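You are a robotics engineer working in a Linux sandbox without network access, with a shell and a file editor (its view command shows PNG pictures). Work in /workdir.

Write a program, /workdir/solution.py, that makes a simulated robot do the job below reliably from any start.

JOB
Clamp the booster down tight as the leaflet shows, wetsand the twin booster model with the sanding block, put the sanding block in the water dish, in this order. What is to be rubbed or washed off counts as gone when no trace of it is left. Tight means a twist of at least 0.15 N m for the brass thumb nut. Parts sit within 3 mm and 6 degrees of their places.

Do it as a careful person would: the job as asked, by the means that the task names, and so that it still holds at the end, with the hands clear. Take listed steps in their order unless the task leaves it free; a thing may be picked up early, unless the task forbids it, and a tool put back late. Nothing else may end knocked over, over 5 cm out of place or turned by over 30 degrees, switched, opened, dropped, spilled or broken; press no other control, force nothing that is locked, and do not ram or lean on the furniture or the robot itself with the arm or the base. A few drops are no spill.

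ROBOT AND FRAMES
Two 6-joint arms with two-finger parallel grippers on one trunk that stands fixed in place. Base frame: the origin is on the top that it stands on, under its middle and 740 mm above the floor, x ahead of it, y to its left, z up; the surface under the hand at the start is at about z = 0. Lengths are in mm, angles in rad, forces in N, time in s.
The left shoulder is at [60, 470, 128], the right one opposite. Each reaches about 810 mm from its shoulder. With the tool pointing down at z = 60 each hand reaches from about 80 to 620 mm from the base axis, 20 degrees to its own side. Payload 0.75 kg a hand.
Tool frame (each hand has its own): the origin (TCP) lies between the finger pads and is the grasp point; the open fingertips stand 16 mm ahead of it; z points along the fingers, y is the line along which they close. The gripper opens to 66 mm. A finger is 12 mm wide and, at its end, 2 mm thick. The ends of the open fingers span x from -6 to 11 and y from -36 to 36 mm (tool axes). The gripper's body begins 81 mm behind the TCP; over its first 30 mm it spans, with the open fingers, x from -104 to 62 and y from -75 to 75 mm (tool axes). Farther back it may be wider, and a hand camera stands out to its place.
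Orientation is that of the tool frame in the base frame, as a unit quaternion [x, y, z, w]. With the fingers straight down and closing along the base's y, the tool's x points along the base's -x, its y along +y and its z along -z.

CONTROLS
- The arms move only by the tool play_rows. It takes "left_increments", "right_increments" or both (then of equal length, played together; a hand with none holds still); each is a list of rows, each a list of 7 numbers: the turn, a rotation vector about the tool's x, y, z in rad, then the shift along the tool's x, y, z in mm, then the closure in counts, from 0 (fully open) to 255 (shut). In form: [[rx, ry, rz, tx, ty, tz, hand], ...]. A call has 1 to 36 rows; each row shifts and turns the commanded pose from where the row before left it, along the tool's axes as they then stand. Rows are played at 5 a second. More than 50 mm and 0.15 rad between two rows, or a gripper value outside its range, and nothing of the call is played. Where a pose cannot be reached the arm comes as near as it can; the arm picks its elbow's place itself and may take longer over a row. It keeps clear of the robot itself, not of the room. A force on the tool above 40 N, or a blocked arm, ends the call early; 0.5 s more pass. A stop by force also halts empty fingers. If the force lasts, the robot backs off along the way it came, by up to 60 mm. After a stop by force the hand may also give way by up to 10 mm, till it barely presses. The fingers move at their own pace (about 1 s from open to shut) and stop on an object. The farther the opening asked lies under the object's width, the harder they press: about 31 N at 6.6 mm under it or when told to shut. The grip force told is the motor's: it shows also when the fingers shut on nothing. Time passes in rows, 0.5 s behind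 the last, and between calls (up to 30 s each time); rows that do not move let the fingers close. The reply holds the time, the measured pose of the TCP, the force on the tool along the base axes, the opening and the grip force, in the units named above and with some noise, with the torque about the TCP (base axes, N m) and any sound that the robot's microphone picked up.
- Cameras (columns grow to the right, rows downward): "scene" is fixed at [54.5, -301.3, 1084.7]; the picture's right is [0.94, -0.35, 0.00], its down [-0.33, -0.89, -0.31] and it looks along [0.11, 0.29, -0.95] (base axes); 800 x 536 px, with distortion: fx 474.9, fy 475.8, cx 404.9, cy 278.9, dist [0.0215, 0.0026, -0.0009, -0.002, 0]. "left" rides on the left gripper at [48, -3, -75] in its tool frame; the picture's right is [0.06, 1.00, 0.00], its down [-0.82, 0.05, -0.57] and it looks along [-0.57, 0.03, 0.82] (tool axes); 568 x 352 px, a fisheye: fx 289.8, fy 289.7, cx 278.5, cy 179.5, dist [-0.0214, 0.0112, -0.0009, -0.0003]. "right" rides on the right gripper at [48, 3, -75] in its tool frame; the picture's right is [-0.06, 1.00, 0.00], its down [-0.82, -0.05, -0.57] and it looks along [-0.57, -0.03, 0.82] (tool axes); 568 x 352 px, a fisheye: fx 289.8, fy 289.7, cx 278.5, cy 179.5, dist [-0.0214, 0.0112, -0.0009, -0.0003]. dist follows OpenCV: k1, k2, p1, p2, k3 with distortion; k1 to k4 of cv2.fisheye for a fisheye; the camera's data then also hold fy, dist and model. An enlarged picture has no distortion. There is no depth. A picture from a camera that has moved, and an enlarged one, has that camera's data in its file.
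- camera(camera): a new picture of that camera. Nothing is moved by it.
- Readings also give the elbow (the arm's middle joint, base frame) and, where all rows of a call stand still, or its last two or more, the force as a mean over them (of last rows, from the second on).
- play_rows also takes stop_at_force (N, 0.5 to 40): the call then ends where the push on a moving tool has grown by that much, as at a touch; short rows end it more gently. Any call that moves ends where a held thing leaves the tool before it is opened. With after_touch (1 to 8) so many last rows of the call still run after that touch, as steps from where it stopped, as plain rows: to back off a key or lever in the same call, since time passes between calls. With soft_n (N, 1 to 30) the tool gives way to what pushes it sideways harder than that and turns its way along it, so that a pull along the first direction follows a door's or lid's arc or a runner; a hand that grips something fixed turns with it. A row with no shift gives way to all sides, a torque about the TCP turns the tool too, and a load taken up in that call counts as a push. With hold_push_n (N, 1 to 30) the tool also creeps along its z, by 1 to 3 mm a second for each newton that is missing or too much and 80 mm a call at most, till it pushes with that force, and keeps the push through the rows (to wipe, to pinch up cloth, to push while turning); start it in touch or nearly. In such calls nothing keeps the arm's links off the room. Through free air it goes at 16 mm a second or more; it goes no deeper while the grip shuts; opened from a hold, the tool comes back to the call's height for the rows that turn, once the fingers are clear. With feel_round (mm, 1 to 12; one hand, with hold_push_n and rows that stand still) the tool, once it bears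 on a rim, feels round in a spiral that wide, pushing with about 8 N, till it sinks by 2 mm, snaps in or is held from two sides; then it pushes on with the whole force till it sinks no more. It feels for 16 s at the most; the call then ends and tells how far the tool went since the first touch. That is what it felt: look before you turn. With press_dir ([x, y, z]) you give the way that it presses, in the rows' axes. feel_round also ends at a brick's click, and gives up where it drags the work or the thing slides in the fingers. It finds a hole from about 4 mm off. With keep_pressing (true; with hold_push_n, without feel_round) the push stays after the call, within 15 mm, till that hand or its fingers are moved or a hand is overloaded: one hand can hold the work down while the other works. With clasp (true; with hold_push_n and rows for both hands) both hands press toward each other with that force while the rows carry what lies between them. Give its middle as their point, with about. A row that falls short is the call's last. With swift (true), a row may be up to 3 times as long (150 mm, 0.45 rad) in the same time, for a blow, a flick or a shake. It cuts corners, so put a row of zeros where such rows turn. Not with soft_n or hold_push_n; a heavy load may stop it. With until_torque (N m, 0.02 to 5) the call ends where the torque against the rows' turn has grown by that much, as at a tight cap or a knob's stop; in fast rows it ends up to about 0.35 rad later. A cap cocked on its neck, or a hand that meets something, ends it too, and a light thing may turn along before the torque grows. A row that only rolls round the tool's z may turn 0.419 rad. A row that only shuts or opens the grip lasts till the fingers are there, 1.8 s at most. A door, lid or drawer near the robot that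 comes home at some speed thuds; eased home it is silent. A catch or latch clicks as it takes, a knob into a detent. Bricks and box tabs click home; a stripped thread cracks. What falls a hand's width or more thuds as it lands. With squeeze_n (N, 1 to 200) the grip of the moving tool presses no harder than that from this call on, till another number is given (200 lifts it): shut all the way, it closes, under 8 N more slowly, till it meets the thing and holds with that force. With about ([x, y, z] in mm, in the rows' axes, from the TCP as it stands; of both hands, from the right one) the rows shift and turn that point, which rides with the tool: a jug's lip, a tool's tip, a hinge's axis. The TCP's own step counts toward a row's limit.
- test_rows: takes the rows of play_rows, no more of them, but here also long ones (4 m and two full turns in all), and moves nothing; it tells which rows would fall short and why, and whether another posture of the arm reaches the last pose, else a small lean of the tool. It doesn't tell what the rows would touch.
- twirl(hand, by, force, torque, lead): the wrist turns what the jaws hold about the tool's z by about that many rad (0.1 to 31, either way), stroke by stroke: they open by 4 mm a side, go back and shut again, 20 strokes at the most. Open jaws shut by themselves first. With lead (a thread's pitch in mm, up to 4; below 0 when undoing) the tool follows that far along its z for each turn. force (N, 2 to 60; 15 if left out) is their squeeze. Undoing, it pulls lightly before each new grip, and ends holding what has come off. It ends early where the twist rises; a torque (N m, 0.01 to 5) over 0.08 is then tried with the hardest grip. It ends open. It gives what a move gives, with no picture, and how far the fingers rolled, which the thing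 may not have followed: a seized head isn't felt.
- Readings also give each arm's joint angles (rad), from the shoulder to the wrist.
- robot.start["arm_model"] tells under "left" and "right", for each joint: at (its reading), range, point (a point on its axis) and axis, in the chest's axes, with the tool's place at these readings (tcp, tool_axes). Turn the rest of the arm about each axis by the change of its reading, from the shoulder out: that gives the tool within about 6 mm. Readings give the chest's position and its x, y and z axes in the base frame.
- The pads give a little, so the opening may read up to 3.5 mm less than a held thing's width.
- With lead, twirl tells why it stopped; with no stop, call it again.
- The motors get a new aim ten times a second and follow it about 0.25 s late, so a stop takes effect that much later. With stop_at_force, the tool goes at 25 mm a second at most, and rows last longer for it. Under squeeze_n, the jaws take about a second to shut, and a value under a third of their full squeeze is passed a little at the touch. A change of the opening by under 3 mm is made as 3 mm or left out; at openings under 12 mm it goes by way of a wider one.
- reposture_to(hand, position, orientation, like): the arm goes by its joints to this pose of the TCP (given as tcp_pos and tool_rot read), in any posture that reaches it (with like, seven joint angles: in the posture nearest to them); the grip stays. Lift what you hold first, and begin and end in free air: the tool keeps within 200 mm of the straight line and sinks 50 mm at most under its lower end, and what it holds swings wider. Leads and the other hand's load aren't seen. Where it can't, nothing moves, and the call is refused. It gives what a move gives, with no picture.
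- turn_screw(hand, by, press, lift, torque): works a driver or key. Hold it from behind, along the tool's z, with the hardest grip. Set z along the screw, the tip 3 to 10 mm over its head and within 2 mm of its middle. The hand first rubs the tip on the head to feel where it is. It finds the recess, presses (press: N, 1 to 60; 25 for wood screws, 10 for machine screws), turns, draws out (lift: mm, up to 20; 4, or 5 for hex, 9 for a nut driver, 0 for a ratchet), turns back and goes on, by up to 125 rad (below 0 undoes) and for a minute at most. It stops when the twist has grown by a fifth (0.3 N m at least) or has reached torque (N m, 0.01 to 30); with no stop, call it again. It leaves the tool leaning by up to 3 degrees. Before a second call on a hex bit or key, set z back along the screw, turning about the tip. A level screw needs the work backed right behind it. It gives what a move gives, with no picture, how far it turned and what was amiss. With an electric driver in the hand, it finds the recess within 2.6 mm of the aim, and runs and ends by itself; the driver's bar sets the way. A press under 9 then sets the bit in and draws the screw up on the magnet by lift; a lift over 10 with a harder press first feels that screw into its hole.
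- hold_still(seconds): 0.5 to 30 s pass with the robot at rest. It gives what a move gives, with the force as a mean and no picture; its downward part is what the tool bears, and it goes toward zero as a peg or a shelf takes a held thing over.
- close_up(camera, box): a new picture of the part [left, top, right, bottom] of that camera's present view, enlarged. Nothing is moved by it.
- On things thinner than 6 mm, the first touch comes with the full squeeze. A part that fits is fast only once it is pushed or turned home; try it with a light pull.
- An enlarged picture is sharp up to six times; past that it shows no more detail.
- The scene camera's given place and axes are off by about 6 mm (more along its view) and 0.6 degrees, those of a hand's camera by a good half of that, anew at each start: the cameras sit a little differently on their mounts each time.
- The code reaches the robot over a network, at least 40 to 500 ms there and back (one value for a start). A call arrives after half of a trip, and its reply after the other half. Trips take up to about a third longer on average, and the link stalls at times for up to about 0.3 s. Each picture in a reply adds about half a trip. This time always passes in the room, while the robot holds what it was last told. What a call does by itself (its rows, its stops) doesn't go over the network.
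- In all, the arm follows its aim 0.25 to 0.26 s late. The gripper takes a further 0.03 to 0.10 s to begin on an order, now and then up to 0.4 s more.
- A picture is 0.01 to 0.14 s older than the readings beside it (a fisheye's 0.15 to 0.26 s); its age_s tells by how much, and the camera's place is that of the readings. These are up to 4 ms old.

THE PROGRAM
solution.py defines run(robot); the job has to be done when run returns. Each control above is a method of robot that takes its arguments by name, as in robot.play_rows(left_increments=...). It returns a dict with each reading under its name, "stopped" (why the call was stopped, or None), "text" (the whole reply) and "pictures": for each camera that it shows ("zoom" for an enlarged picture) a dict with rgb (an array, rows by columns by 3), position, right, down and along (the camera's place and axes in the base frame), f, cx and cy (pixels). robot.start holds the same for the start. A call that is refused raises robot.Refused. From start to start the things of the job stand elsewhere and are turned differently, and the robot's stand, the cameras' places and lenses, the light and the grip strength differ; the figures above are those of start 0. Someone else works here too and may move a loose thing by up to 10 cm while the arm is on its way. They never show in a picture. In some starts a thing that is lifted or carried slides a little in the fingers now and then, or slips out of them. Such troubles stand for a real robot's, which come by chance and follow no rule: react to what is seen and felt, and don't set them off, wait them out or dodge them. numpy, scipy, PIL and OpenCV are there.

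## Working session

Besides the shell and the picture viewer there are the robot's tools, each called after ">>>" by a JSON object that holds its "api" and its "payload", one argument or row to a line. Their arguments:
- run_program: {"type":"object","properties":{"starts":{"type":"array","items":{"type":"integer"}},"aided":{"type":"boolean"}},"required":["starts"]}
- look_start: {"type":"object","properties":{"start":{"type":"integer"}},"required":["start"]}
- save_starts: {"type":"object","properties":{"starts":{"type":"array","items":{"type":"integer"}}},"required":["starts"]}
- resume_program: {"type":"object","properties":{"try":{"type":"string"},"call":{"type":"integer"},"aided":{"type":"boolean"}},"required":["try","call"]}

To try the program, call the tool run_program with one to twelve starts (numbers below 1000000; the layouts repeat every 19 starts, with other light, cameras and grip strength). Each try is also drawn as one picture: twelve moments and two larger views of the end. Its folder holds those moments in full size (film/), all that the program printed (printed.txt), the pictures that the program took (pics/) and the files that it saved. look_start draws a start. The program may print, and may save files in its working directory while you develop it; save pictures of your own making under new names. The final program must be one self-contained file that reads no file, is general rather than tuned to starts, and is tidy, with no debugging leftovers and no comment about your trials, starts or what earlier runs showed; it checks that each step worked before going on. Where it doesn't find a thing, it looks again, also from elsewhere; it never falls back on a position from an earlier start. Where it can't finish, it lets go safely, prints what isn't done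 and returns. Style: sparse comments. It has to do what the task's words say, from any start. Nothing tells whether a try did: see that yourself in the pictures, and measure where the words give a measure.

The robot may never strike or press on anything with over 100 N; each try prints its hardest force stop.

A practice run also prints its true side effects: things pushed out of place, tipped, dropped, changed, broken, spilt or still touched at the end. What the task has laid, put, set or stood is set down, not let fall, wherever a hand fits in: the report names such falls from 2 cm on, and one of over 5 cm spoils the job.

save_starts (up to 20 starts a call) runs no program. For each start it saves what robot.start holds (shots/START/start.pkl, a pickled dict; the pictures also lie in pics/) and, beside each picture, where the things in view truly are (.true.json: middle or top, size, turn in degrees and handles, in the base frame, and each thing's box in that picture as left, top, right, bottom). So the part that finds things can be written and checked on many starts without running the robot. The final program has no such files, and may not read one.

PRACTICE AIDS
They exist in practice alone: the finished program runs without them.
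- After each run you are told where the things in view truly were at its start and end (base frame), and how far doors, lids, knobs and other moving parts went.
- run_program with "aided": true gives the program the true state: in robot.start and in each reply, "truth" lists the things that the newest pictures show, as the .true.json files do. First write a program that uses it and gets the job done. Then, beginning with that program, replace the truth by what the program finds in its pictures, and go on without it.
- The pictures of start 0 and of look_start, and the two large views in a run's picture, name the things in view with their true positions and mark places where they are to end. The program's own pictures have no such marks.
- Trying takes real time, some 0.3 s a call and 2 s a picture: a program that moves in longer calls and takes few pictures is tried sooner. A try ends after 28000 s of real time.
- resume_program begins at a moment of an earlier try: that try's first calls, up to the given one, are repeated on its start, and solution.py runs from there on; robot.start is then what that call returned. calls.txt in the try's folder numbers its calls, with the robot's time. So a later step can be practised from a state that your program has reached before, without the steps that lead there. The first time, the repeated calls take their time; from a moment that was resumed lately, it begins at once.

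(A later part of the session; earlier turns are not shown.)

```bash
cd /workdir && cat src/g_world.py src/z_main.py
```

```text
# ---------------------------------------------------------------- what stands where

COUNTS = {"plate": 1, "booster": 1, "dish": 1, "saddle": 3, "block": 1, "nut": 2, "bar": 2}


class Thing:
    """doubt: how far off its place may be, in mm. seat: its pose on the plate. rest: a measured pose."""

    def __init__(self, kind, T, doubt=12.0):
        self.kind, self.shape, self.T, self.doubt = kind, SHAPES[kind], T, doubt
        self.seat, self.rest = None, None
        self.turned, self.twists, self.tight = 0.0, [], False

    @property
    def centre(self):
        return apply(self.T, self.shape.centre)

    @property
    def across(self):
        """Which of its axes lie about level."""
        return np.arange(3) != np.abs(self.T[2, :3]).argmax()

    def outline(self, grow=0.0):
        low, high = self.shape.lo - grow * self.across, self.shape.hi + grow * self.across
        return apply(self.T, list(itertools.product(*zip(low, high))))

    def beside(self, P):
        """How far the points lie outside its footprint, negative inside."""
        out = (np.abs(apply(inv(self.T), P) - self.shape.centre) - self.shape.hi + self.shape.centre)[..., self.across]
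        return norm(np.maximum(out, 0)) + np.minimum(out.max(-1), 0)


ROBOT = Shape().lathe([(55, 0, 0), (55, 30, 0)]).lathe([(28, 0, 0), (28, 900, 0)])
for side in (-1, 1):
    ROBOT.lathe([(105, 0, 0), (105, 14, 0)], shift(60, side * 470))
    ROBOT.lathe([(65, 0, 0), (65, 150, 0)], shift(60, side * 470))
ROBOT.done()


class World:
    def __init__(self):
        self.things, self.board = [], None

    def all(self, kind):
        return [thing for thing in self.things if thing.kind == kind]

    @property
    def plate(self):
        return self.all("plate")[0]

    def missing(self, *kinds):
        return sum(COUNTS[kind] - len(self.all(kind)) for kind in kinds or COUNTS)

    def put(self, thing, T, doubt):
        thing.T, thing.doubt = T, doubt
        for other in self.things:
            if thing.kind == "plate" and other.seat is not None:
                other.T, other.doubt = T @ other.seat, doubt

    def ground(self, P):
        height = np.where(self.board.beside(P) < 0, BOARD_TOP, 0.0)
        for plate in self.all("plate"):
            height = np.where(plate.beside(P) < 0, BOARD_TOP + PLATE_TOP, height)
        for dish in self.all("dish"):
            height = np.where(norm((P - dish.centre)[..., :2]) < 45, dish.T[2, 3] + DISH_FLOOR, height)
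        return height

    def before_leaflet(self, P):
        """Distance from the leaflet, which leans away behind the board."""
        return (self.board.outline()[:, 0].max() + 8 + 0.7 * P[:, 2] - P[:, 0]) * 0.82

    def clearance(self, T, gap, skip=()):
        """The least distance between a hand at T and everything else, up to 20 mm."""
        points, fingers = apply(T, hand_points(round(gap))), finger_shape(round(gap))
        least = min(20.0, ROBOT.distance(points).min(), self.before_leaflet(points).min(), 630 - np.abs(points[:, 1]).max())
        for thing in self.things:
            near = points[thing.beside(points) < 20]
            if len(near) and thing not in skip:
                corners = apply(inv(T) @ thing.T, thing.shape.points)
                least = min(least, thing.shape.distance(apply(inv(thing.T), near)).min(), BODY.distance(corners).min(),
                            fingers.distance(apply(inv(FINGERS), corners)).min())
        return least

    def ceiling(self, P):
        """The height from which points may travel freely."""
        if self.missing():
            return np.full(len(P), 125.0)
        over_plate = np.clip(150 - 0.7 * self.plate.beside(P), 68, 120)
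        return np.maximum(over_plate, P[:, 2] + (15 - self.before_leaflet(P)) / 0.57)

    def room_for(self, thing, T):
        """Whether the thing would stand level and free at T."""
        sides = (np.linspace(a, b, int((b - a) / 14) + 2) for a, b in zip(thing.shape.lo, thing.shape.hi))
        P = apply(T, np.stack(np.meshgrid(*sides), -1).reshape(-1, 3))
        edge = self.board.beside(P)
        if edge.max() > -8 and edge.min() < 12 or min(ROBOT.distance(P).min(), self.before_leaflet(P).min()) < 15:
            return False
        return all(other.beside(P).min() > 12 + min(other.doubt, 15) for other in self.things if other is not thing)


# ---------------------------------------------------------------- grasps

class Grasp:
    """A tool pose in a thing's frame, with the fingertips at `tips`, leaning by pitch between the pads."""

    def __init__(self, tips, across, width, pitch=0.0, cost=0.0, down=-EZ, play=8.0):
        self.width, self.opening, self.pitch = width, width + 2 * play, pitch
        self.cost, self.upright = cost + abs(pitch) / 12, down[2] < 0
        level = pose(tips, np.column_stack([np.cross(across, down), across, down]))
        self.T = level @ shift(z=-5) @ turn(EY, pitch * DEG) @ shift(z=-11) @ inv(FINGERS)


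def grasps_for(kind):
    """Grasps from above for each way in which the thing can lie."""
    signs, holds = (1, -1), []

    def add(tips, across, width, **options):
        for s, pitch in itertools.product(signs, (0, 10, -10, 20, -20, 32, -32)):
            holds.append(Grasp(tips, s * across, width, pitch, **options))

    if kind in ("saddle", "bar"):
        tips, middle, height = (5.0, 10.5, 21) if kind == "saddle" else (14.5, 17, 10)
        for y, z, cost in [(0, tips, 0), (14, min(tips, 9), 3), (-14, min(tips, 9), 3), (28, 5, 5), (-28, 5, 5)]:
            add((0, y, z), EX, 14, cost=cost)
        add((0, 0, 17), EX, 14, down=EZ)
        for s in signs:
            add((3 * s, 0, middle), EZ, height, down=s * EX)
    elif kind == "nut":
        for way in (rot(EZ * a * DEG) @ EY for a in range(0, 180, 30)):
            add((0, 0, 5), way, 26)
            add((0, 0, 13), way, 26, down=EZ)
        for s in signs:
            add((7 * s, 0, 8), EZ, 16, down=s * EX)
    elif kind == "booster":
        for x, y in itertools.product((-19, 19, -35, 35), (-TUBE_Y, TUBE_Y)):
            add((x, y, 6), EY, 30, cost=abs(x) / 15, play=4.5)
    else:
        add((0, 0, 9), EY, 28)
        add((0, 0, 17), EX, 44, down=EZ)
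        for s in signs:
            add((0, 6 * s, 12), EX, 44, down=s * EY)
            add((-8 * s, 0, 12), EZ, 24, down=s * EX)
    return holds


GRASPS = {kind: grasps_for(kind) for kind in ("saddle", "bar", "nut", "booster", "block")}


# ---------------------------------------------------------------- finding things

TINTS = {"saddle": ((-0.5, -0.5), 0.3), "bar": ((0.35, 0.33), 0.33),
         "nut": ((0.37, 0.82), 0.25), "block": ((0.28, 0.7), 0.25)}


def rests_of(kind):
    """The ways in which a thing can lie, upright first, with its middle above the origin."""
    shape = SHAPES[kind]
    rolls = [(EY, roll) for roll in ((0, 90, -90, 180) if kind in TINTS else (0,))]
    rolls += {"block": [(EX, 90), (EX, -90)], "nut": [(EY, 37), (EY, -37)]}.get(kind, [])
    poses = [turn(axis, roll * DEG) @ pose(-shape.centre) for axis, roll in rolls]
    return [moved(T, -apply(T, shape.points)[:, 2].min() * EZ) for T in poses]


RESTS = {kind: rests_of(kind) for kind in SHAPES}
BLOCK_GRID = (-22, -18, -9, 0, 9, 18, 22), (-13.6, -10, -3, 3, 10, 13.6), (0, 2, 9, 15, 21, 23.9)
BLOCK_SKIN = np.array([(x, y, z) for x, y, z in itertools.product(*BLOCK_GRID)
                       if (abs(x) > 20) + (abs(y) > 12) + (abs(z - 12) > 11) == 1])


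def level(thing):
    """The level frame under a thing, from which RESTS give its poses."""
    axis = thing.T[:3, 1] if abs(thing.T[2, 1]) < 0.7 else np.cross(EZ, thing.T[:3, 0])
    lowest = apply(thing.T, thing.shape.points)[:, 2].min()
    return pose((*thing.centre[:2], lowest), rot(EZ * np.arctan2(-axis[0], axis[1])))


def lying(thing):
    """The level pose that is most like the thing's own."""
    return min((level(thing) @ rest for rest in RESTS[thing.kind]), key=lambda T: norm(T[2, :3] - thing.T[2, :3]))


def leanings(thing, board):
    """Poses of a thing that lies across the board's edge."""
    edge = board.beside(thing.outline())
    if edge.min() > 8 or edge.max() < -8 or thing.kind == "plate":
        return []
    out = unit(np.array([board.beside(thing.centre + e) - board.beside(thing.centre - e) for e in np.eye(3)]))
    most = min(np.arctan(2 * BOARD_TOP / np.ptp(thing.outline() @ out)), 22 * DEG)
    tilts = [rot(np.cross(EZ, out) * most * share) for share in (0.55, 1)]
    return [pose(thing.centre, tilt @ lying(thing)[:3, :3]) @ pose(-thing.shape.centre) for tilt in tilts]


def paper_miss(view, T):
    """How badly the block's yellow body and black paper match the picture at T."""
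    P = BLOCK_SKIN[~SHAPES["block"].hides(BLOCK_SKIN, apply(inv(T), view.T[:3, 3]))]
    yellow, paper = tones(sample(view.smooth, view.pixels(apply(T, P))[None]))[0, :, 2] > 0.42, P[:, 2] < 4
    return (~yellow & ~paper).sum() / ((~paper).sum() + 30) + (yellow & paper).sum() / (paper.sum() + 6)


def tube_tops(booster, xs, angles):
    """Points on top of the two tubes, by tube, angle and x."""
    x, angle = np.meshgrid(xs, angles)
    aside, z = TUBE_R * np.sin(angle), TUBE_R * (1 + np.cos(angle))
    return apply(booster, [np.stack([x, y + aside, z], -1) for y in (TUBE_Y, -TUBE_Y)])


def unrolled(view, tops):
    """The log brightness at such points, and which of them are in sight."""
    uv, grey = view.pixels(tops), view.rgb.mean(2).astype(np.float32)
    seen = view.inside(uv) & ~view.hidden(tops.reshape(-1, 3)).reshape(tops.shape[:-1])
    return np.log([sample(grey, strip) + 10 for strip in uv]), seen


def by_seams(view, booster, ways=(1, -1)):
    """The booster's pose slid along its axis, and turned end for end if need be, till its seams match the picture."""
    xs, slides = np.arange(-104, 104, 0.2), np.arange(-18, 18, 0.2)
    tops = tube_tops(booster, xs, np.linspace(-0.6, 0.6, 15))
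    strips, seen = unrolled(view, tops)
    lines = np.median(ndimage.gaussian_filter1d(strips, 2, order=2) * seen, axis=1)
    power = ndimage.gaussian_filter1d(lines ** 2, 5) + 3e-8
    clarity = np.log(power / ndimage.median_filter(power, (1, 120))).clip(0, 4) - 1
    clarity = (clarity * seen.mean(1) * (unit(view.T[:3, 3] - tops[:, 7]) @ booster[:3, 2]).clip(0)).sum(0)
    clarity = ndimage.gaussian_filter1d(clarity, 4)
    scores = np.array([np.interp(slides[:, None] + way * SEAMS, xs, clarity).sum(1) + way / 2 for way in ways])
    scores -= (slides / 14) ** 2
    i, k = np.unravel_index(scores.argmax(), scores.shape)
    dbg('seams', ways[i], slides[k].round(1), scores.max().round(1), 'next', np.where((np.abs(slides - slides[k]) < 4) & (np.arange(len(ways)) == i)[:, None], -9, scores).max().round(1))  #dbg
    return booster @ shift(slides[k]) @ turn(EZ, np.arccos(ways[i])) if scores.max() > 2 else booster


def locate(view, thing, board=None):
    """The best fit of the thing near where it is thought to be. Given the board, also in other ways of lying."""
    doubt = thing.doubt + 2
    prior = belief((10, 10, min(doubt, 6)), (5, 5, 6)) if thing.rest is None else belief((10, 10, 1.5), (0.25, 0.25, 6))

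    def match(T):
        round_about = thing.kind in ("nut", "dish") and abs(T[2, 2]) > 0.9
        degrees = 0 if round_about else 90 if thing.kind in ("nut", "block") and T is not thing.T else min(doubt / 2, 9)
        starts = sweep(view, thing.shape, turned(T, degrees, 4 if thing.kind in TINTS else 2), doubt)
        return best_fit(view, thing.shape, starts, prior, thing.rest) if starts else Fit(T)

    def merit(fit):
        return fit.score - (0.6 * paper_miss(view, fit.T) if thing.kind == "block" else 0)

    best = match(thing.T)
    if board and merit(best) < 0.78:
        others = [level(thing) @ rest for rest in RESTS[thing.kind]]
        others = [T for T in others if T[2, :3] @ thing.T[2, :3] < 0.9]
        fits = [match(T) for T in others + leanings(thing, board)]
        best = max([best] + fits, key=lambda fit: merit(fit) + 0.08 * (fit.T[2, 2] > 0.9) + 0.04 * (fit is best))
    return best


def locate_loaded(view, plate, parts):
    """The saddles and bars on the plate tell its place along its length, its own edges tell the rest."""
    def with_edges_of(kinds):
        shape = Shape().add(plate.shape, np.eye(4))
        for part in parts:
            shape.add(part.shape, part.seat, part.kind in kinds)
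        return shape.done(GREY)

    whole = copy.copy(plate)
    whole.shape = with_edges_of(["saddle", "bar"])
    rough = locate(view, whole)
    fine = best_fit(view, with_edges_of([]), [rough.T], belief((2, 2, 1.5), (0.25, 0.25, 2)))
    return max(rough, fine, key=lambda fit: fit.score)


def grounded(view, thing, T, height):
    """T slid along the line of sight till the thing's lowest point is at that height."""
    ray = T[:3, 3] - view.T[:3, 3]
    return moved(T, ray * (height - apply(T, thing.shape.points)[:, 2].min()) / ray[2])


def laid_flat(view, thing, height):
    return grounded(view, thing, pose(thing.centre, lying(thing)[:3, :3]) @ pose(-thing.shape.centre), height)


def tint_map(view, kind, grey):
    if kind not in TINTS:
        return np.zeros(view.rgb.shape[:2], np.float32)
    tint, spread = TINTS[kind]
    like = np.exp(-0.5 * (norm(tones(view.smooth)[..., 1:] - grey - tint) / spread) ** 2)
    return cv2.GaussianBlur(like.astype(np.float32), (0, 0), 6 * view.f[0] / view.T[2, 3])


def find_board(view):
    starts = [T for z in (0, -12, 12) for T in turned(shift(z=z) @ turn(EZ, np.pi / 2), 10, 1)]
    board = Thing("board", scan(view, SHAPES["board"], starts, 6.0, tint_map(view, "board", 0), 1)[0], 8.0)
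    fit = best_fit(view, board.shape, [board.T], belief(10, (1, 1, 3)))
    dbg('board', fmt(fit.T), round(fit.score, 2))  #dbg
    board.T = pose(grounded(view, board, pose(fit.T[:3, 3]), 0)[:3, 3], rot(EZ * heading(fit.T)))
    return board if fit.score > 0.28 else None


def find_all(view, world, kind, count):
    """Up to so many things of the kind that the world does not hold yet, each with the score of its fit."""
    grid = np.stack(np.meshgrid(np.linspace(-380, 380, 40), np.linspace(-140, 140, 15), BOARD_TOP), -1).reshape(1, -1, 3)
    uv = view.pixels(apply(world.board.T, grid))
    grey = np.median(np.vstack([tones(sample(view.smooth, uv))[view.inside(uv)], np.zeros(3)]), axis=0)[1:]
    tint = tint_map(view, kind, grey)
    degrees, step = {"plate": (2, 4.0), "booster": (2.5, 4.0), "nut": (360, 2.0), "dish": (360, 3.0)}.get(kind, (4, 1.7))
    starts = [shift(z=6) @ turn(EZ, a * DEG) for a in np.arange(0, 360 if kind == "booster" else 180, degrees)]
    others = [other for other in world.things if not (other.kind in ("plate", "dish") and kind in TINTS)]

    def free(P):
        return np.min([world.before_leaflet(P), ROBOT.distance(P)] + [other.beside(P) - 3 for other in others], axis=0) > 2

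    pixels = np.stack(np.mgrid[:tint.shape[0]:6, :tint.shape[1]:6][::-1], -1)
    vacant = free(view.under(pixels.reshape(-1, 2), 15.0)).reshape(pixels.shape[:2])
    bonus = (0.1 if kind == "bar" else 0.4) * tint[::6, ::6] + vacant
    found = []
    for T in scan(view, SHAPES[kind], starts, step, bonus, count + (4 if kind in TINTS else 2)):
        thing = Thing(kind, T, 6.0)
        thing.T[2, 3] = world.ground(thing.outline()).mean()
        fit = locate(view, thing, world.board)
        thing.T = grounded(view, thing, fit.T, max(world.ground(thing.outline(-3)).mean() - 1, 0))
        thing.doubt = 11 / unit(view.T[:3, 3] - thing.centre)[2]
        spots = view.pixels(np.vstack([thing.centre, thing.outline(-4)]))
        colour = sample(tint, spots[None]).mean() if kind in TINTS else 0.5
        dbg('  candidate', kind, fmt(fit.T), round(fit.score, 2), round(fit.worst, 2), round(fit.sight, 2), round(float(colour), 2))  #dbg
        ray = unit(thing.centre - view.T[:3, 3])
        known = any(norm(np.cross(other.centre - thing.centre, ray)) < 15 for other in world.all(kind))
        clear = fit.score > 0.5 and fit.worst > 0.3 and fit.sight > 0.3 and colour > 0.15
        if clear and free(thing.centre[None]) and not known:
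            found.append((fit.score + fit.worst + 0.3 * colour, fit.score, thing))
    things = []
    for _, score, thing in sorted(found, key=lambda item: -item[0]):
        if all(other.beside(thing.centre) > 3 for other, _ in things):
            things.append((thing, score))
    return things[:count]


# ---------------------------------------------------------------- the whole job

def attempt(job, name, step):
    """Does the step. After a mishap it frees the hands, looks again and tries again."""
    for number in range(8):
        try:
            if number:
                job.free_hands()
            if not job.calibrated:
                job.get_bearings()
            if number or job.world.missing():
                job.survey(afresh=number in (3, 5, 7), close=number in (3, 4, 7))
                if not number: checkpoint(job, 'survey')  #dbg
            step()
            return True
        except Exception as trouble:
            print(f"{name}: {trouble}")
            dbg_trouble(name, trouble)  #dbg
    return False


def run(robot):
    robot = Counted(robot)  #dbg
    job = Sander(robot) if not RESUME else restore(robot, Sander)  #dbg
    #final job = Sander(robot)
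    steps = [(f"fitting a {kind}", functools.partial(job.fasten if kind == "nut" else job.fit, kind, seat, entry))
             for kind, seat, entry in SEATS]
    steps += [("sanding", job.sand), ("putting the block in the dish", job.leave_block)]
    for number, (name, step) in enumerate(steps):
        if number < getattr(job, 'done', 0): continue  #dbg
        if not attempt(job, name, step):
            print("Not done:", "; ".join(name for name, _ in steps[number:]))
            break
        job.done = number + 1; checkpoint(job, name)  #dbg
    for hand in job.hands:
            job.free_hands()
            job.park(hand, 0)
    dbg_end()  #dbg
```

```bash
cd /workdir && cat src/k_sanding.py src/y_dbg.py src/b_shapes.py; cat ed.py build.py
```

```text
# ---------------------------------------------------------------- wet sanding

ZONES = [(y, ends) for y in (TUBE_Y, -TUBE_Y) for ends in ((-40, -8), (22, 44))]
LIGHT_PUSH = 3.7
RUBBING = 3600.0  # push times way for each zone, in N mm


def grain(view, booster):
    """The fine pattern on top of both tubes, unrolled at 3 px a mm, without their seams and the edges of shadows."""
    strips, seen = unrolled(view, tube_tops(booster, np.arange(-65 * 3, 73 * 3) / 3, np.arange(-30, 31) / 3 / TUBE_R))
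    for strip, mask in zip(strips, seen):
        coarse = cv2.GaussianBlur(strip, (0, 0), 4.5)
        shadows = np.hypot(*np.gradient(coarse - np.median(coarse, axis=1, keepdims=True))) > 0.012
        strip[:] = cv2.GaussianBlur(strip, (0, 0), 0.9) - coarse
        strip -= cv2.blur(strip, (36, 1))
        seams = strip[9:-9].mean(0)
        strip[:] = (strip - seams) * mask * ~ndimage.binary_dilation(shadows | (np.abs(seams) > 0.02), iterations=6)
    return strips.astype(np.float32)


def traces(before, after):
    """For five stretches of each tube, the share of its first specks that is still there."""
    found, full = np.zeros((2, 2, 5))
    for tube, k in np.ndindex(full.shape):
        first, second = before[:, tube, 9:-9, 12 + 78 * k:90 + 78 * k]
        match = cv2.matchTemplate(after[:, tube, :, 78 * k:102 + 78 * k].mean(0), (first + second) / 2, cv2.TM_CCORR)
        found[tube, k], full[tube, k] = match.max(), (first * second).sum()
    dbg('specks', full.round(2).tolist())  #dbg
    return found / np.maximum(full, 0.4 * np.abs(full).mean() + 1e-6)


class Sander(Job):
    def __init__(self, robot):
        super().__init__(robot)
        self.specks, self.due, self.rounds = None, dict.fromkeys(ZONES, RUBBING), 0
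        self.facing, self.touch_height = np.eye(4), 4.0

    def photograph(self):
        """Two pictures of the tubes' grain, by the hand that can look most squarely down on them."""
        booster = self.world.all("booster")[0]
        tops = tube_tops(booster.T, np.linspace(-62, 70, 5), [0]).reshape(-1, 3)

        def squareness(way):
            lens = way[0].lens_at(way[1])
            return (unit(lens.T[:3, 3] - tops)[:, 2] * lens.inside(lens.pixels(tops), 25) * ~lens.hidden(tops)).min()

        for hand in self.hands:
            hand.open(FULL_OPENING)
        spots = [pose(booster.centre * [1, 1, 0], rot(EZ * bearing * DEG)) @ pose((-back, 0, height), DOWN)
                 for bearing, back, height in itertools.product(range(0, 360, 15), range(-10, 200, 30), (150, 190))]
        ways = [(hand, T) for hand in self.hands for T in spots if hand.joints(T, 15, 0.2) is not None]
        hand, goal = next(way for way in sorted(ways, key=squareness)[::-1] if self.world.clearance(way[1], FULL_OPENING) > 15)
        self.travel(self.use(hand), goal)
        fit = self.find(hand.look(booster.outline(4)), booster)
        if fit.score < 0.35:
            raise Mishap("the booster is not where it was seen")
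        views = [hand.look(tube_tops(fit.T, (-68, 76), (-1, 1)).reshape(-1, 3)) for _ in range(2)]
        dbg_snap(views, booster.T, fit.T); dbg('photo', hand.side, squareness((hand, goal)))  #dbg
        return np.array([grain(view, fit.T) for view in views])

    def on_tube(self, x, y, height=0.0):
        """The block's pose on a tube, a little to the outside to clear the struts between them."""
        return self.world.all("booster")[0].T @ shift(x, y + 2 * np.sign(y), 2 * TUBE_R + height)

    def take_block(self):
        block = self.world.all("block")[0]
        for hand in self.hands:
            if hand.load is block:
                self.check_hold(hand)
                if norm(offset(hand.hold, inv(hand.grasp.T)) * [1, 1, 1, 20, 20, 20]) < 6:
                    return hand
                self.put_aside(hand)
        facings, poses = [np.eye(4), HALF_TURN], [self.on_tube(x, y) for y, ends in ZONES for x in ends]
        poses.append(pose(self.world.all("dish")[0].T[:3, 3] + 45 * EZ, poses[0][:3, :3]))
        hand, i = self.fetch(block, [[T @ facing for T in poses] for facing in facings], 30)
        self.facing = facings[i]
        return hand

    def in_dish(self, hand):
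        """The block's pose on the dish's floor that suits the wrist best."""
        floor = self.world.all("dish")[0].T @ shift(z=DISH_FLOOR)
        poses = [floor @ turn(EZ, a * DEG) for a in range(0, 360, 10)]
        joints = [hand.joints(moved(T @ inv(hand.hold), 70 * EZ), 7, 0.2) for T in poses]
        ways = [(abs(q[5] - hand.q[5]), T) for q, T in zip(joints, poses) if q is not None]
        if not ways:
            raise Mishap(f"the {hand.side} arm does not reach the dish")
        return min(ways, key=lambda item: item[0])[1]

    def over_dish(self, hand):
        dish = self.world.all("dish")[0]
        self.travel(self.use(hand), moved(self.in_dish(hand) @ inv(hand.hold), 70 * EZ))
        view = hand.look(np.vstack([dish.outline(dish.doubt), apply(hand.T @ hand.hold, hand.load.shape.points)]))
        self.check_hold(hand, view)
        self.observe(hand, dish, view)
        goal = self.in_dish(hand)
        hand.move(moved(goal @ inv(hand.hold), 40 * EZ), 10)
        return goal

    def dip(self, hand):
        goal = self.over_dish(hand) @ inv(hand.hold)
        hand.move(moved(goal, 3 * EZ), 8)
        self.robot.hold_still(seconds=1)
        hand.move(moved(goal, 45 * EZ), 8)

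    def rub(self, hand, zone):
        """Short strokes, their height steered by how much more the tool bears than on the same stroke in free air."""
        (y, ends), push, due = zone, LIGHT_PUSH, self.due[zone]

        def tool(x, aside=0.0, height=0.0):
            return self.on_tube(x, y + aside, height) @ self.facing @ inv(hand.hold)

        self.travel(hand, tool(np.mean(ends), height=45))
        self.sight(hand, np.eye(4))
        inward = unit((hand.chain.shoulder - hand.T[:3, 3]) * [1, 1, 0]) @ self.on_tube(0, 0)[:3, :3]
        # The slant keeps shoulder and elbow sliding, so that their friction is the same on each stroke.
        track = np.linspace(*(ends if inward[0] > 0 else ends[::-1]), 6), np.linspace(-4, 4, 6) * inward[1]
        poses = [tool(*spot) for spot in zip(*track)]
        # Pushed away from the shoulder, the block tends to dig in.
        strokes, pushes, gains = (poses, poses[::-1]), (push, push - 1), (0.4, 0.2)
        clear = (self.touch_height + 5) * EZ
        hand.move(moved(poses[0], clear + 2 * EZ), 7)
        leads, idle, bears = np.tile(clear + EZ, (2, 1)), np.zeros(2), np.zeros(2)
        for number in range(100):
            way = number % 2
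            order = [way, 1 - way, way] if due - self.due[zone] > 500 and bears.max() < push + 2 else [way]
            force = hand.stroke([(strokes[k], leads[k]) for k in order])[2]
            miss = offset(strokes[way][-1], hand.T)[:3]
            if number < 6:
                leads[way] += 0.7 * (miss + clear)
                idle[way] = force if number < 4 else (force + idle[way]) / 2
                continue
            bears[way] = force - idle[way]
            leads[way, :2] = np.clip(leads[way, :2] + 0.4 * miss[:2], -12, 12)
            if bears.max() < 1:
                leads[:, 2] -= 0.6
            else:
                leads[way, 2] += np.clip(gains[way] * (bears[way] - pushes[way]), -1, 3)
                self.due[zone] -= np.clip(bears[order], 0, push).sum() * np.ptp(ends)
            dbg('rub', number, len(order), 'bears %.1f' % bears[way], 'miss', miss, 'lead', leads[way], round(self.due[zone]))  #dbg
            if miss[2] > 8 or self.due[zone] <= 0:
                break
        hand.move(moved(hand.T, 25 * EZ), 8, free=False)
        if self.due[zone] > 0:
            self.touch_height = 4.0
            raise Mishap("the block does not bear on the tube")
        self.touch_height = max(-miss[2], 0)

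    def sand(self):
        """Too much rubbing wears through the primer, so only stretches with specks left get a little more."""
        if self.specks is None:
            self.specks = self.photograph()
        while self.rounds < 3:
            for zone in ZONES:
                if self.due[zone] > 0:
                    hand = self.take_block()
                    self.dip(hand)
                    self.rub(hand, zone)
                    checkpoint(self, 'zone')  #dbg
            self.leave_block()
            left = traces(self.specks, self.photograph())
            dbg('traces', (100 * left).round().tolist())  #dbg
            specked = left[:, [[0, 1, 2], [2, 3, 4]]].max(-1).ravel() > 0.45
            if not specked.any():
                return
            self.due, self.rounds = dict(zip(ZONES, specked * RUBBING / 4)), self.rounds + 1
        print("Not done: specks may be left on the booster")

    def block_in_dish(self):
        block, dish = self.world.all("block")[0], self.world.all("dish")[0]
        return norm((block.centre - dish.centre)[:2]) < 28

    def leave_block(self):
        if any(hand.load for hand in self.hands) or not self.block_in_dish():
            hand = self.take_block()
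            block, goal = hand.load, self.over_dish(hand)
            hand.move(moved(goal @ inv(hand.hold), 6 * EZ), 6)
            hand.press(2, 10)
            dbg('in dish, above by', self.height_over(hand, goal))  #dbg
            self.release(hand, 60)
            self.observe(hand, block)
        if not self.block_in_dish():
            raise Mishap("the block is not in the dish")
#dbgfile
import pickle, time, base64
np.set_printoptions(precision=1, suppress=True, linewidth=220)
DBG = dict(calls=0, pics=0, fits=[], job=None, verbose=False, t=0)
def dbg(*a): print(f"[{DBG['calls']}]", *a, file=LOGFILE, flush=True)
LOGFILE = open('log.txt', 'w')
def fmt(T): return f"{T[:3,3]} ypr{Rotation.from_matrix(T[:3,:3]).as_euler('ZYX',degrees=True)}"
def dbg_call(hand, options):
    r = hand.reply
    if r['stopped'] or 'short' in r['text'] or DBG['verbose'] or set(options) - {'until_torque'}:
        extra = [l for l in r['text'].split('\n') if not l.startswith(('t:', 'left_', 'right_', 'chest', 'stops so')) and 'joints allow' not in l]
        if not getattr(hand, 'quiet', 0): dbg(hand.side[0], {k: v for k, v in options.items() if k != 'press_dir'}, 'at', hand.T[:3, 3], 'f', hand.force, 'gap', hand.gap, ' '.join(extra)[:330])
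def dbg_view(view, gap=0): view.call = DBG['calls']; view.gap = round(gap)
def dbg_fit(view, thing, fit, *more):
    DBG['fits'].append(dict(call=getattr(view, 'call', DBG['calls']), kind=thing.kind, cam=view.T.copy(), T=fit.T, guess=thing.T.copy(), score=fit.score, tool=getattr(view, 'tool', None), gap=getattr(view, 'gap', 14), blockers=[(next((k for k, s in SHAPES.items() if s is b[0]), None), b[1]) for b in view.blockers]))
    dbg('fit', thing.kind, f'{fit.score:.2f}/{fit.sight:.2f}', *(more or (fmt(fit.T), 'moved', offset(fit.T, thing.T)[:3])))
class Counted:
    def __init__(s, robot): s.r = robot; s.start = robot.start; s.Refused = robot.Refused
    def __getattr__(s, name):
        def call(**kw):
            DBG['calls'] += 1
            out = getattr(s.r, name)(**kw); DBG['t'] = out.get('t', DBG['t'])
            if 'truth' in out: DBG['truth'] = out['truth']
            return out
        return call
KINDS = {'cradle plate': 'plate', 'twin booster model': 'booster', 'blue saddle': 'saddle', 'orange clamp bar': 'bar', 'brass thumb nut': 'nut', 'sanding block': 'block', 'water dish': 'dish', 'sanding board': 'board'}
def truth_world(world, truth):
    world.things = []
    for t in truth:
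        if t['name'] in KINDS:
            th = Thing(KINDS[t['name']], pose((*t['centre'][:2], t['centre'][2] - SHAPES[KINDS[t['name']]].centre[2]), rot(EZ * t['yaw'] * DEG)), 8.0)
            if th.kind == 'board': world.board = th
            else: world.things.append(th)
def checkpoint(job, name):
    w = job.world
    keep = lambda o, skip: {k: v for k, v in vars(o).items() if k not in skip}
    state = dict(calls=DBG['calls'], name=name, board=w.board.T, things=[keep(t, ('shape',)) for t in w.things], job=keep(job, ('robot', 'world', 'hands', 'scene_lens')),
                 start={k: v for k, v in job.robot.start.items() if k in ('arm_model', 'chest position')}, lens={k: {**p, 'rgb': np.zeros((*p['rgb'].shape[:2], 0))} for k, p in job.robot.start['pictures'].items()},
                 hands=[dict(keep(h, ('robot', 'chain', 'lens', 'load', 'grasp', 'reply')), load=w.things.index(h.load) if h.load else None, grasp=vars(h.grasp) if h.load else None) for h in job.hands])
    pickle.dump(state, open(f"ck_{DBG['calls']}.pkl", 'wb')); dbg('CHECKPOINT', name, 't', DBG['t'], 'cpu', round(time.process_time()))
def restore(robot, make):
    state = pickle.loads(base64.b64decode(RESUME))
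    robot.start = {**robot.start, **state['start'], 'pictures': state['lens']}
    job = make(robot); w = job.world; DBG['calls'] = state['calls']
    w.board = Thing('board', state['board'])
    for d in state['things']:
        t = Thing(d['kind'], d['T']); vars(t).update(d); w.things.append(t)
    vars(job).update(state['job'])
    if 'zones' in state['job']: job.specks = None
    if 'calibrated' not in state['job']: job.calibrated = True; job.done -= 1
    for h, d in zip(job.hands, state['hands']):
        vars(h).update(d); h.load = w.things[d['load']] if d['load'] is not None else None
        if h.load: h.grasp = Grasp((0, 0, 0), EX, 0); vars(h.grasp).update(d['grasp'])
    return job
def dbg_snap(views, T, fitted): pickle.dump(([dict(rgb=v.rgb, T=v.T, f=v.f, c=v.c) for v in views], T, fitted), open(f"snap_{DBG['calls']}.pkl", 'wb'))
def dbg_trouble(name, trouble):
    import traceback
    dbg('MISHAP', name, repr(trouble), '' if isinstance(trouble, Mishap) else traceback.format_exc()[-600:])
    pickle.dump(DBG['fits'], open('fits.pkl', 'wb'))
def dbg_end(): pickle.dump(DBG['fits'], open('fits.pkl', 'wb')); dbg('END t', DBG['t'], 'cpu', round(time.process_time()))
RESUME = None


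# ---------------------------------------------------------------- the things (origin: middle of the underside)

BOARD_TOP = 8.0
PLATE_TOP = 14.0
DISH_FLOOR = 5.0
STUD_X = 95.0
STUD_TIP = 86.0
PIN_TIP = 34.0
TUBE_Y, TUBE_R = 22.5, 15.0
SEAMS = np.array([-86.8, -46.0, -11.0, 50.0, 96.3])
SADDLE_SEAT, BOOSTER_SEAT, BAR_SEAT, NUT_SEAT = PLATE_TOP, 26.9, 48.5, 70.4
GREY = (1.0, 0.5, 0.5)


def plate_shape():
    s, top = Shape().box(-130, 130, -54.9, 54.9, 0, PLATE_TOP), PLATE_TOP
    signs = list(itertools.product((-1, 1), repeat=2))
    for x in (-STUD_X, 0, STUD_X):
        tip = STUD_TIP if x else PIN_TIP
        s.lathe([(2.95, top, 1), (2.95, tip - 1, 0), (2.2, tip, 0)], shift(x), 16)
        for a, b in signs:
            s.lathe([(2.9, top, 1), (2.9, top + 4.6, 0), (1.5, top + 6, 0)], shift(x + a * 10.6, b * 33.8), 16)
    for a, b in signs:
        s.lathe([(3.9, top, 1), (3.9, top + 32.5, 0), (2, top + 34.4, 0)], shift(a * 118, b * 22.45), 16)
    return s.done(GREY)


def saddle_shape():
    half = [(42, 0), (42, 20.9), (37, 20.9), (27.8, 11.9), (17.1, 11.9), (7.9, 20.9)]
    outline = half + [(-y, z) for y, z in half[::-1]]
    horn = [(42, 11.9), (42, 20.9), (37, 20.9), (27.8, 11.9)]
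    pieces = [[(-42, 0), (42, 0), (42, 11.9), (-42, 11.9)], horn, [(-y, z) for y, z in horn], outline[4:8]]
    return Shape().prism(outline, -7, 7, pieces).rim(3.5, 20.9, 1).rim(3.5, 0, -1).done()


def bar_shape():
    half = [(37.1, 12), (37.1, 0), (42, 0), (42, 22)]
    foot = [(37.1, 0), (42, 0), (42, 12), (37.1, 12)]
    pieces = [[(-42, 12), (42, 12), (42, 22), (-42, 22)], foot, [(-y, z) for y, z in foot]]
    s = Shape().prism(half + [(-y, z) for y, z in half[::-1]], -7, 7, pieces)
    s.box(-6.3, 6.3, 13.5, 31.5, 8.4, 12, 0).box(-6.3, 6.3, -31.5, -13.5, 8.4, 12, 0)
    return s.rim(3.85, 22, 1).rim(3.85, 12, -1).done((1.0, 1.7, 1.4))


def nut_shape():
    s = Shape().lathe([(6.5, 0, 1), (6.5, 6, 0)]).lathe([(12.9, 6, 0), (13.25, 6.3, 0), (13.25, 15.2, 0), (12.9, 16, 1)])
    return s.rim(3.8, 16, 1).rim(3.3, 0, -1, 1).done()


def booster_shape():
    s = Shape()
    for y in (-TUBE_Y, TUBE_Y):
        s.lathe([(13, -111, 1), (15.1, -107.5, 0), (15.1, 97, 0), (13.2, 111.4, 1)],
                shift(0, y, TUBE_R) @ turn(EY, np.pi / 2))
    for x in (-66, 82):
        for dx in (-6.2, 6.2):
            s.edge((x + dx, -8, 20), (x + dx, 8, 20), EZ, np.sign(dx) * EX, 2)
        s.solid(list(itertools.product((x - 6, x + 6), (-8, 8), (10, 20))))
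        s.solid(list(itertools.product((x - 6, x + 6), (-2, 2), (20, 33))))
    return s.done(GREY)


def block_shape():
    half, ways = np.array([22, 13.6]), [(1, 0), (0.707, 0.707), (0, 1)]
    s = Shape().rounded([(*((half - 1.5 + np.multiply(way, radius)) * signs), z) for way in ways
                         for signs in itertools.product((-1, 1), repeat=2) for radius, z in ((1.5, 0), (1.5, 22.5), (0.6, 23.9))])
    ring = np.c_[half * [(1, 1), (-1, 1), (-1, -1), (1, -1)], [4.3] * 4]
    for a, b in zip(ring, np.roll(ring, -1, 0)):
        s.edge(a + 1.5 * unit(b - a), b - 1.5 * unit(b - a), np.cross(b - a, EZ), np.cross(b - a, EZ))
    return s.done()


def dish_shape():
    s = Shape().lathe([(49, 0, 1), (53.5, 32, 1)], sides=48, solid=False).rim(50.3, 32, 1, 1)
    ring = [rot(EZ * a * DEG) @ EX for a in range(0, 361, 30)]
    for pair in zip(ring, ring[1:]):
        s.solid([way * radius + z * EZ for way in pair for radius, z in ((46, 0), (49, 0), (50.3, 32), (53.5, 32))])
    return s.solid([way * 49 + z * EZ for way in ring[1:] for z in (0, DISH_FLOOR)]).done((1, 1, 1))


@functools.lru_cache
def finger_shape(gap, length=97.0):
    s = Shape()
    for k in (-1, 1):
        tip = np.array([[5, 0, 16], [-5, 0, 16], [-5, 1.7, 16], [5, 1.7, 16]])
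        back = tip + np.array([[6.3, 0, -30], [-9.8, 2.7, -30], [-9.8, 13.1, -30], [6.3, 13.1, -30]]) * length / 30
        tip, back = (tip + gap / 2 * EY) * [1, k, 1], (back + gap / 2 * EY) * [1, k, 1]
        normals = [np.cross(tip[(i + 1) % 4] - tip[i], back[i] - tip[i]) for i in range(4)]
        normals = [n * np.sign(n @ (tip[i] - np.vstack([tip, back]).mean(0))) for i, n in enumerate(normals)]
        for i in range(4):
            s.edge(tip[i], tip[(i + 1) % 4], normals[i], EZ, 0)
            s.edge(tip[i], back[i], normals[i - 1], normals[i], 0)
        s.solid(np.vstack([tip, back]))
    return s.done(GREY)


SHAPES = {
    "plate": plate_shape(),
    "saddle": saddle_shape(),
    "bar": bar_shape(),
    "nut": nut_shape(),
    "booster": booster_shape(),
    "block": block_shape(),
    "dish": dish_shape(),
    "board": Shape().box(-400, 400, -160, 160, 0, BOARD_TOP).done(),
}
def sub(p,*pairs):
    p='/workdir/src/'+p;s=open(p).read()
    for a,b in zip(pairs[::2],pairs[1::2]):
        assert s.count(a)==1,(p,a,s.count(a));s=s.replace(a,b)
    open(p,'w').write(s)
def block(p,start,end,new):
    p='/workdir/src/'+p;s=open(p).read();a=s.index(start);b=s.index(end,a+1) if end else len(s)
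    open(p,'w').write(s[:a]+new+s[b:])
import sys,glob,base64,re
args=sys.argv[1:]
final='final' in args
main=next((a for a in args if a.endswith('.py')),'src/z_main.py')
ck=next((a for a in args if a.endswith('.pkl')),None)
parts=[open(f).read() for f in sorted(glob.glob('src/[a-y]_*.py'))]+[open(main).read()]
if final:
    src=''.join(p for p in parts if not p.startswith('#dbgfile'))
    src=''.join(l.replace('#final ','') for l in src.splitlines(True) if '#dbg' not in l)
else:
    src=''.join(parts)
    if ck: src=src.replace('RESUME = None','RESUME = %r'%base64.b64encode(open(ck,'rb').read()).decode())
compile(src,'solution.py','exec');open('solution.py','w').write(src);print(len(src.splitlines()),'lines')
```

```bash
cd /workdir && ls runs/048_start409 | head -30; cat runs/048_start409/printed.txt | head; grep -n "" runs/048_start409/log.txt | sed -n '/CHECKPOINT.*saddle/,$p' | grep -n -A45 "\[271\] CHECKPOINT" | cut -c1-260; cat t63.py; cat t64.py
```

```text
calls.txt
ck_129.pkl
ck_166.pkl
ck_229.pkl
ck_271.pkl
film
film.png
fits.pkl
log.txt
pics
printed.txt
solution.py
fitting a booster: the booster is not where it was seen
fitting a booster: the booster is not in its place
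fitting a booster: the booster is not where it was seen
fitting a booster: not all things are found
fitting a booster: not all things are found
fitting a booster: not all things are found
fitting a booster: not all things are found
fitting a booster: not all things are found
Not done: fitting a booster; fitting a bar; fitting a bar; fitting a nut; fitting a nut; sanding; putting the block in the dish
61:155:[271] CHECKPOINT fitting a saddle t 436.9 cpu 46
62-156:[271] direct booster left 0 5.738403717847847
63-157:[276] fit plate 0.80/0.47 [277.2 -68.6   9.1] ypr[30.3  0.1 -0.4] moved [ 0.2 -0.5  0.2]
64-158:[281] seams 1 3.0 0.9 next 0.0
65-159:[281] fit booster 0.26/0.43 [414.3 218.2   4.4] ypr[-90.8   5.8  13.4] moved [-14.8   2.9  -3.8]
66-160:[281] MISHAP fitting a booster Mishap('the booster is not where it was seen') 
67-161:[302]   candidate booster [336.9 258.3   9.6] ypr[-89.4   0.9  -0.2] 0.86 0.7 0.95 0.5
68-162:[302]   candidate booster [336.2 344.   10.5] ypr[90.9 -1.4  0.2] 0.43 0.09 0.94 0.5
69-163:[302]   candidate booster [333.  108.9  18. ] ypr[-90.2  -0.   -1.3] 0.3 0.2 0.95 0.5
70-164:[302] survey 0 [('plate', [277.0, -68.0, 52.0], 1.0), ('saddle', [277.0, -68.0, 34.0], 1.0), ('saddle', [359.0, -20.0, 33.0], 1.0), ('saddle', [195.0, -116.0, 34.0], 1.0), ('block', [279.0, -231.0, 20.0], 1.0), ('nut', [466.0, -167.0, 15.0], 1.0), ('nut
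71-165:[302] direct booster left 0 5.652910406468296
72-166:[308] fit plate 0.79/0.48 [277.6 -68.3   8.6] ypr[30.2 -0.1 -0.5] moved [ 0.3  0.3 -0.5]
73-167:[313] seams 1 1.6 4.1 next -0.6
74-168:[313] fit booster 0.77/0.43 [326.4 258.9   9.4] ypr[-87.8   0.4   3.8] moved [-12.6  -0.4   4.8]
75-169:[315] seams 1 -1.0 7.2 next -0.6
76-170:[315] fit booster 0.67/0.49 [326.3 259.    8.9] ypr[-87.7   0.9   4. ] moved [-0.1  0.1 -0.6]
77-171:[317] seams 1 0.8 6.8 next -0.6
78-172:[317] fit booster 0.71/0.46 [325.8 259.    8.7] ypr[-87.6   0.5   3.7] moved [-0.5  0.1 -0.2]
79-173:[321] settle 2 [-0.   0.1  1.3  0.1 -0.2  0. ]
80-174:[322] l {'stop_at_force': 12} at [346.7 238.1  34.2] f [1.5, -1.2, 2.6] gap 39.5 
81-175:[324] shut 29.1 32.9 [-0.5  0.4 -0. ]
82-176:[327] seams 1 -1.6 6.9 next -1.3
83-177:[327] fit booster 0.71/0.40 hold [-0.6 -0.1  0.4  0.5 -0.2 -0.1]
84-178:[331] seams 1 -1.8 5.8 next -1.0
85-179:[331] fit booster 0.71/0.40 hold [-0.2 -0.2  0.1  1.  -0.3 -0.1]
86-180:[333] settle 1 [ 0.3 -0.2  1.3 -0.5  0.2  0.1]
87-181:[334] l {'stop_at_force': 10} at [285.  -38.4  86.1] f [2.3, -3.7, 2.5] gap 29.1 
88-182:[336] settle 1 [-0.1 -0.4  0.1  0.3  0.1  0.1]
89-183:[337] l {'hold_push_n': 3} at [285.3 -38.9  60.7] f [-0.3, -0.3, -0.3] gap 0.0 heard: crash stopped in row 14 (left hand): the held thing left the tool; the commanded pose is now the measured one
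90-184:[337] pressed [ 0.3 -1.4  3.  -0.1 -0.2  0.2]
91-185:[338] opened [ 0.2 -0.7  1.1]
92-186:[339] resynced [-0.4  0.6 -1.2]
93-187:[340] rose [ 1.2 -2.5  2.3]
94-188:[341] rose [ 0.1 -0.7 -1.5]
95-189:[342] fit booster 0.15/0.48 seat [-1.5 -1.2  4.7 -0.4 -0.4  0.4]
96-190:[346] fit plate 0.62/0.63 [276.3 -68.8   8.8] ypr[30.3 -0.1 -0.3] moved [-1.2 -0.5  0.2]
97-191:[347] fit booster 0.18/0.44 seat [ 1.4 -0.2  4.1  0.8  7.9 64.6]
98-192:[351] fit plate 0.79/0.30 [278.  -70.2   8. ] ypr[30.1 -0.2 -0. ] moved [ 1.7 -1.4 -0.8]
99-193:[352] fit booster 0.21/0.41 seat [ -1.3  -0.3   7.    5.3  -0.8 -25.8]
100-194:[356] fit plate 0.65/0.24 [278.4 -69.2   9.5] ypr[30.2  0.2 -0.4] moved [0.4 0.9 1.5]
101-195:[357] fit booster 0.17/0.39 seat [ 3.7  2.5  5.2  6.2  3.2 91.1]
102-196:[357] MISHAP fitting a booster Mishap('the booster is not in its place') 
103-197:[361] direct booster right 0 4.666666666666667
104-198:[370] fit plate 0.43/0.31 [278.2 -68.4   7.7] ypr[29.7 -0.2 -1.1] moved [-0.1  0.9 -1.8]
105-199:[375] seams 1 0.2 0.8 next 0.5
106-200:[375] fit booster 0.06/0.64 [275.  -69.3  45.5] ypr[ 2.7  2.8 -0. ] moved [-1.9  1.8  3.6]
import re,glob
for f in sorted(glob.glob('runs/*/log.txt')):
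    L=open(f).read().split('\n'); on=False; row=''
    for l in L:
        if re.search(r'(direct|via) booster',l): on=True; row=' '.join(l.split()[1:5])
        if not on: continue
        m=re.search(r'\] shut (\S+) (\S+)',l)
        if m: row+=f' grip {m[2]}'
        m=re.search(r"\] [lr] \{'hold_push_n': (\d+)(.*?)\} at \[(.*?)\] f (\[.*?\])",l)
        if m: row+=f' P{m[1]}{"F" if m[2] else ""} {m[4]}'+(' CRASH' if 'crash' in l else '')
        m=re.search(r'pressed \[(.*?)\]',l)
        if m: row+=' ('+' '.join(m[1].split())+')'
        if 'opened' in l or 'MISHAP' in l:
            if 'grip' in row: print(f[5:-8],row)
            on=False
import re,glob,numpy as np,collections
out=collections.defaultdict(list)
for f in sorted(glob.glob('runs/04[3-8]*/log.txt')):
    c=[];known=set()
    for l in open(f):
        m=re.search(r'candidate (\w+) \[(.*?)\] ypr\[.*?\] (\S+) (\S+) (\S+) (\S+)',l)
        if m: c.append((m[1],np.array(m[2].split(),float),float(m[3]),float(m[4]),float(m[6])))
        elif '] survey' in l:
            for k,p,_ in eval(l[l.index('[('):]) if '[(' in l else []:
                if (k,tuple(p)) in known: continue
                known.add((k,tuple(p)))
                near=[x for x in c if x[0]==k and np.hypot(*(x[1][:2]-p[:2]))<25 and x[2]>0.6]
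                if near: out[k].append(max((x[2],x[3],x[4],f[5:-8],l[:6]) for x in near))
            c=[]
for k,v in out.items():
    w=np.array([x[1] for x in v]); print(k,len(v),np.percentile(w,[5,25,50]).round(2),[x for x in v if x[1]<0.45])
```

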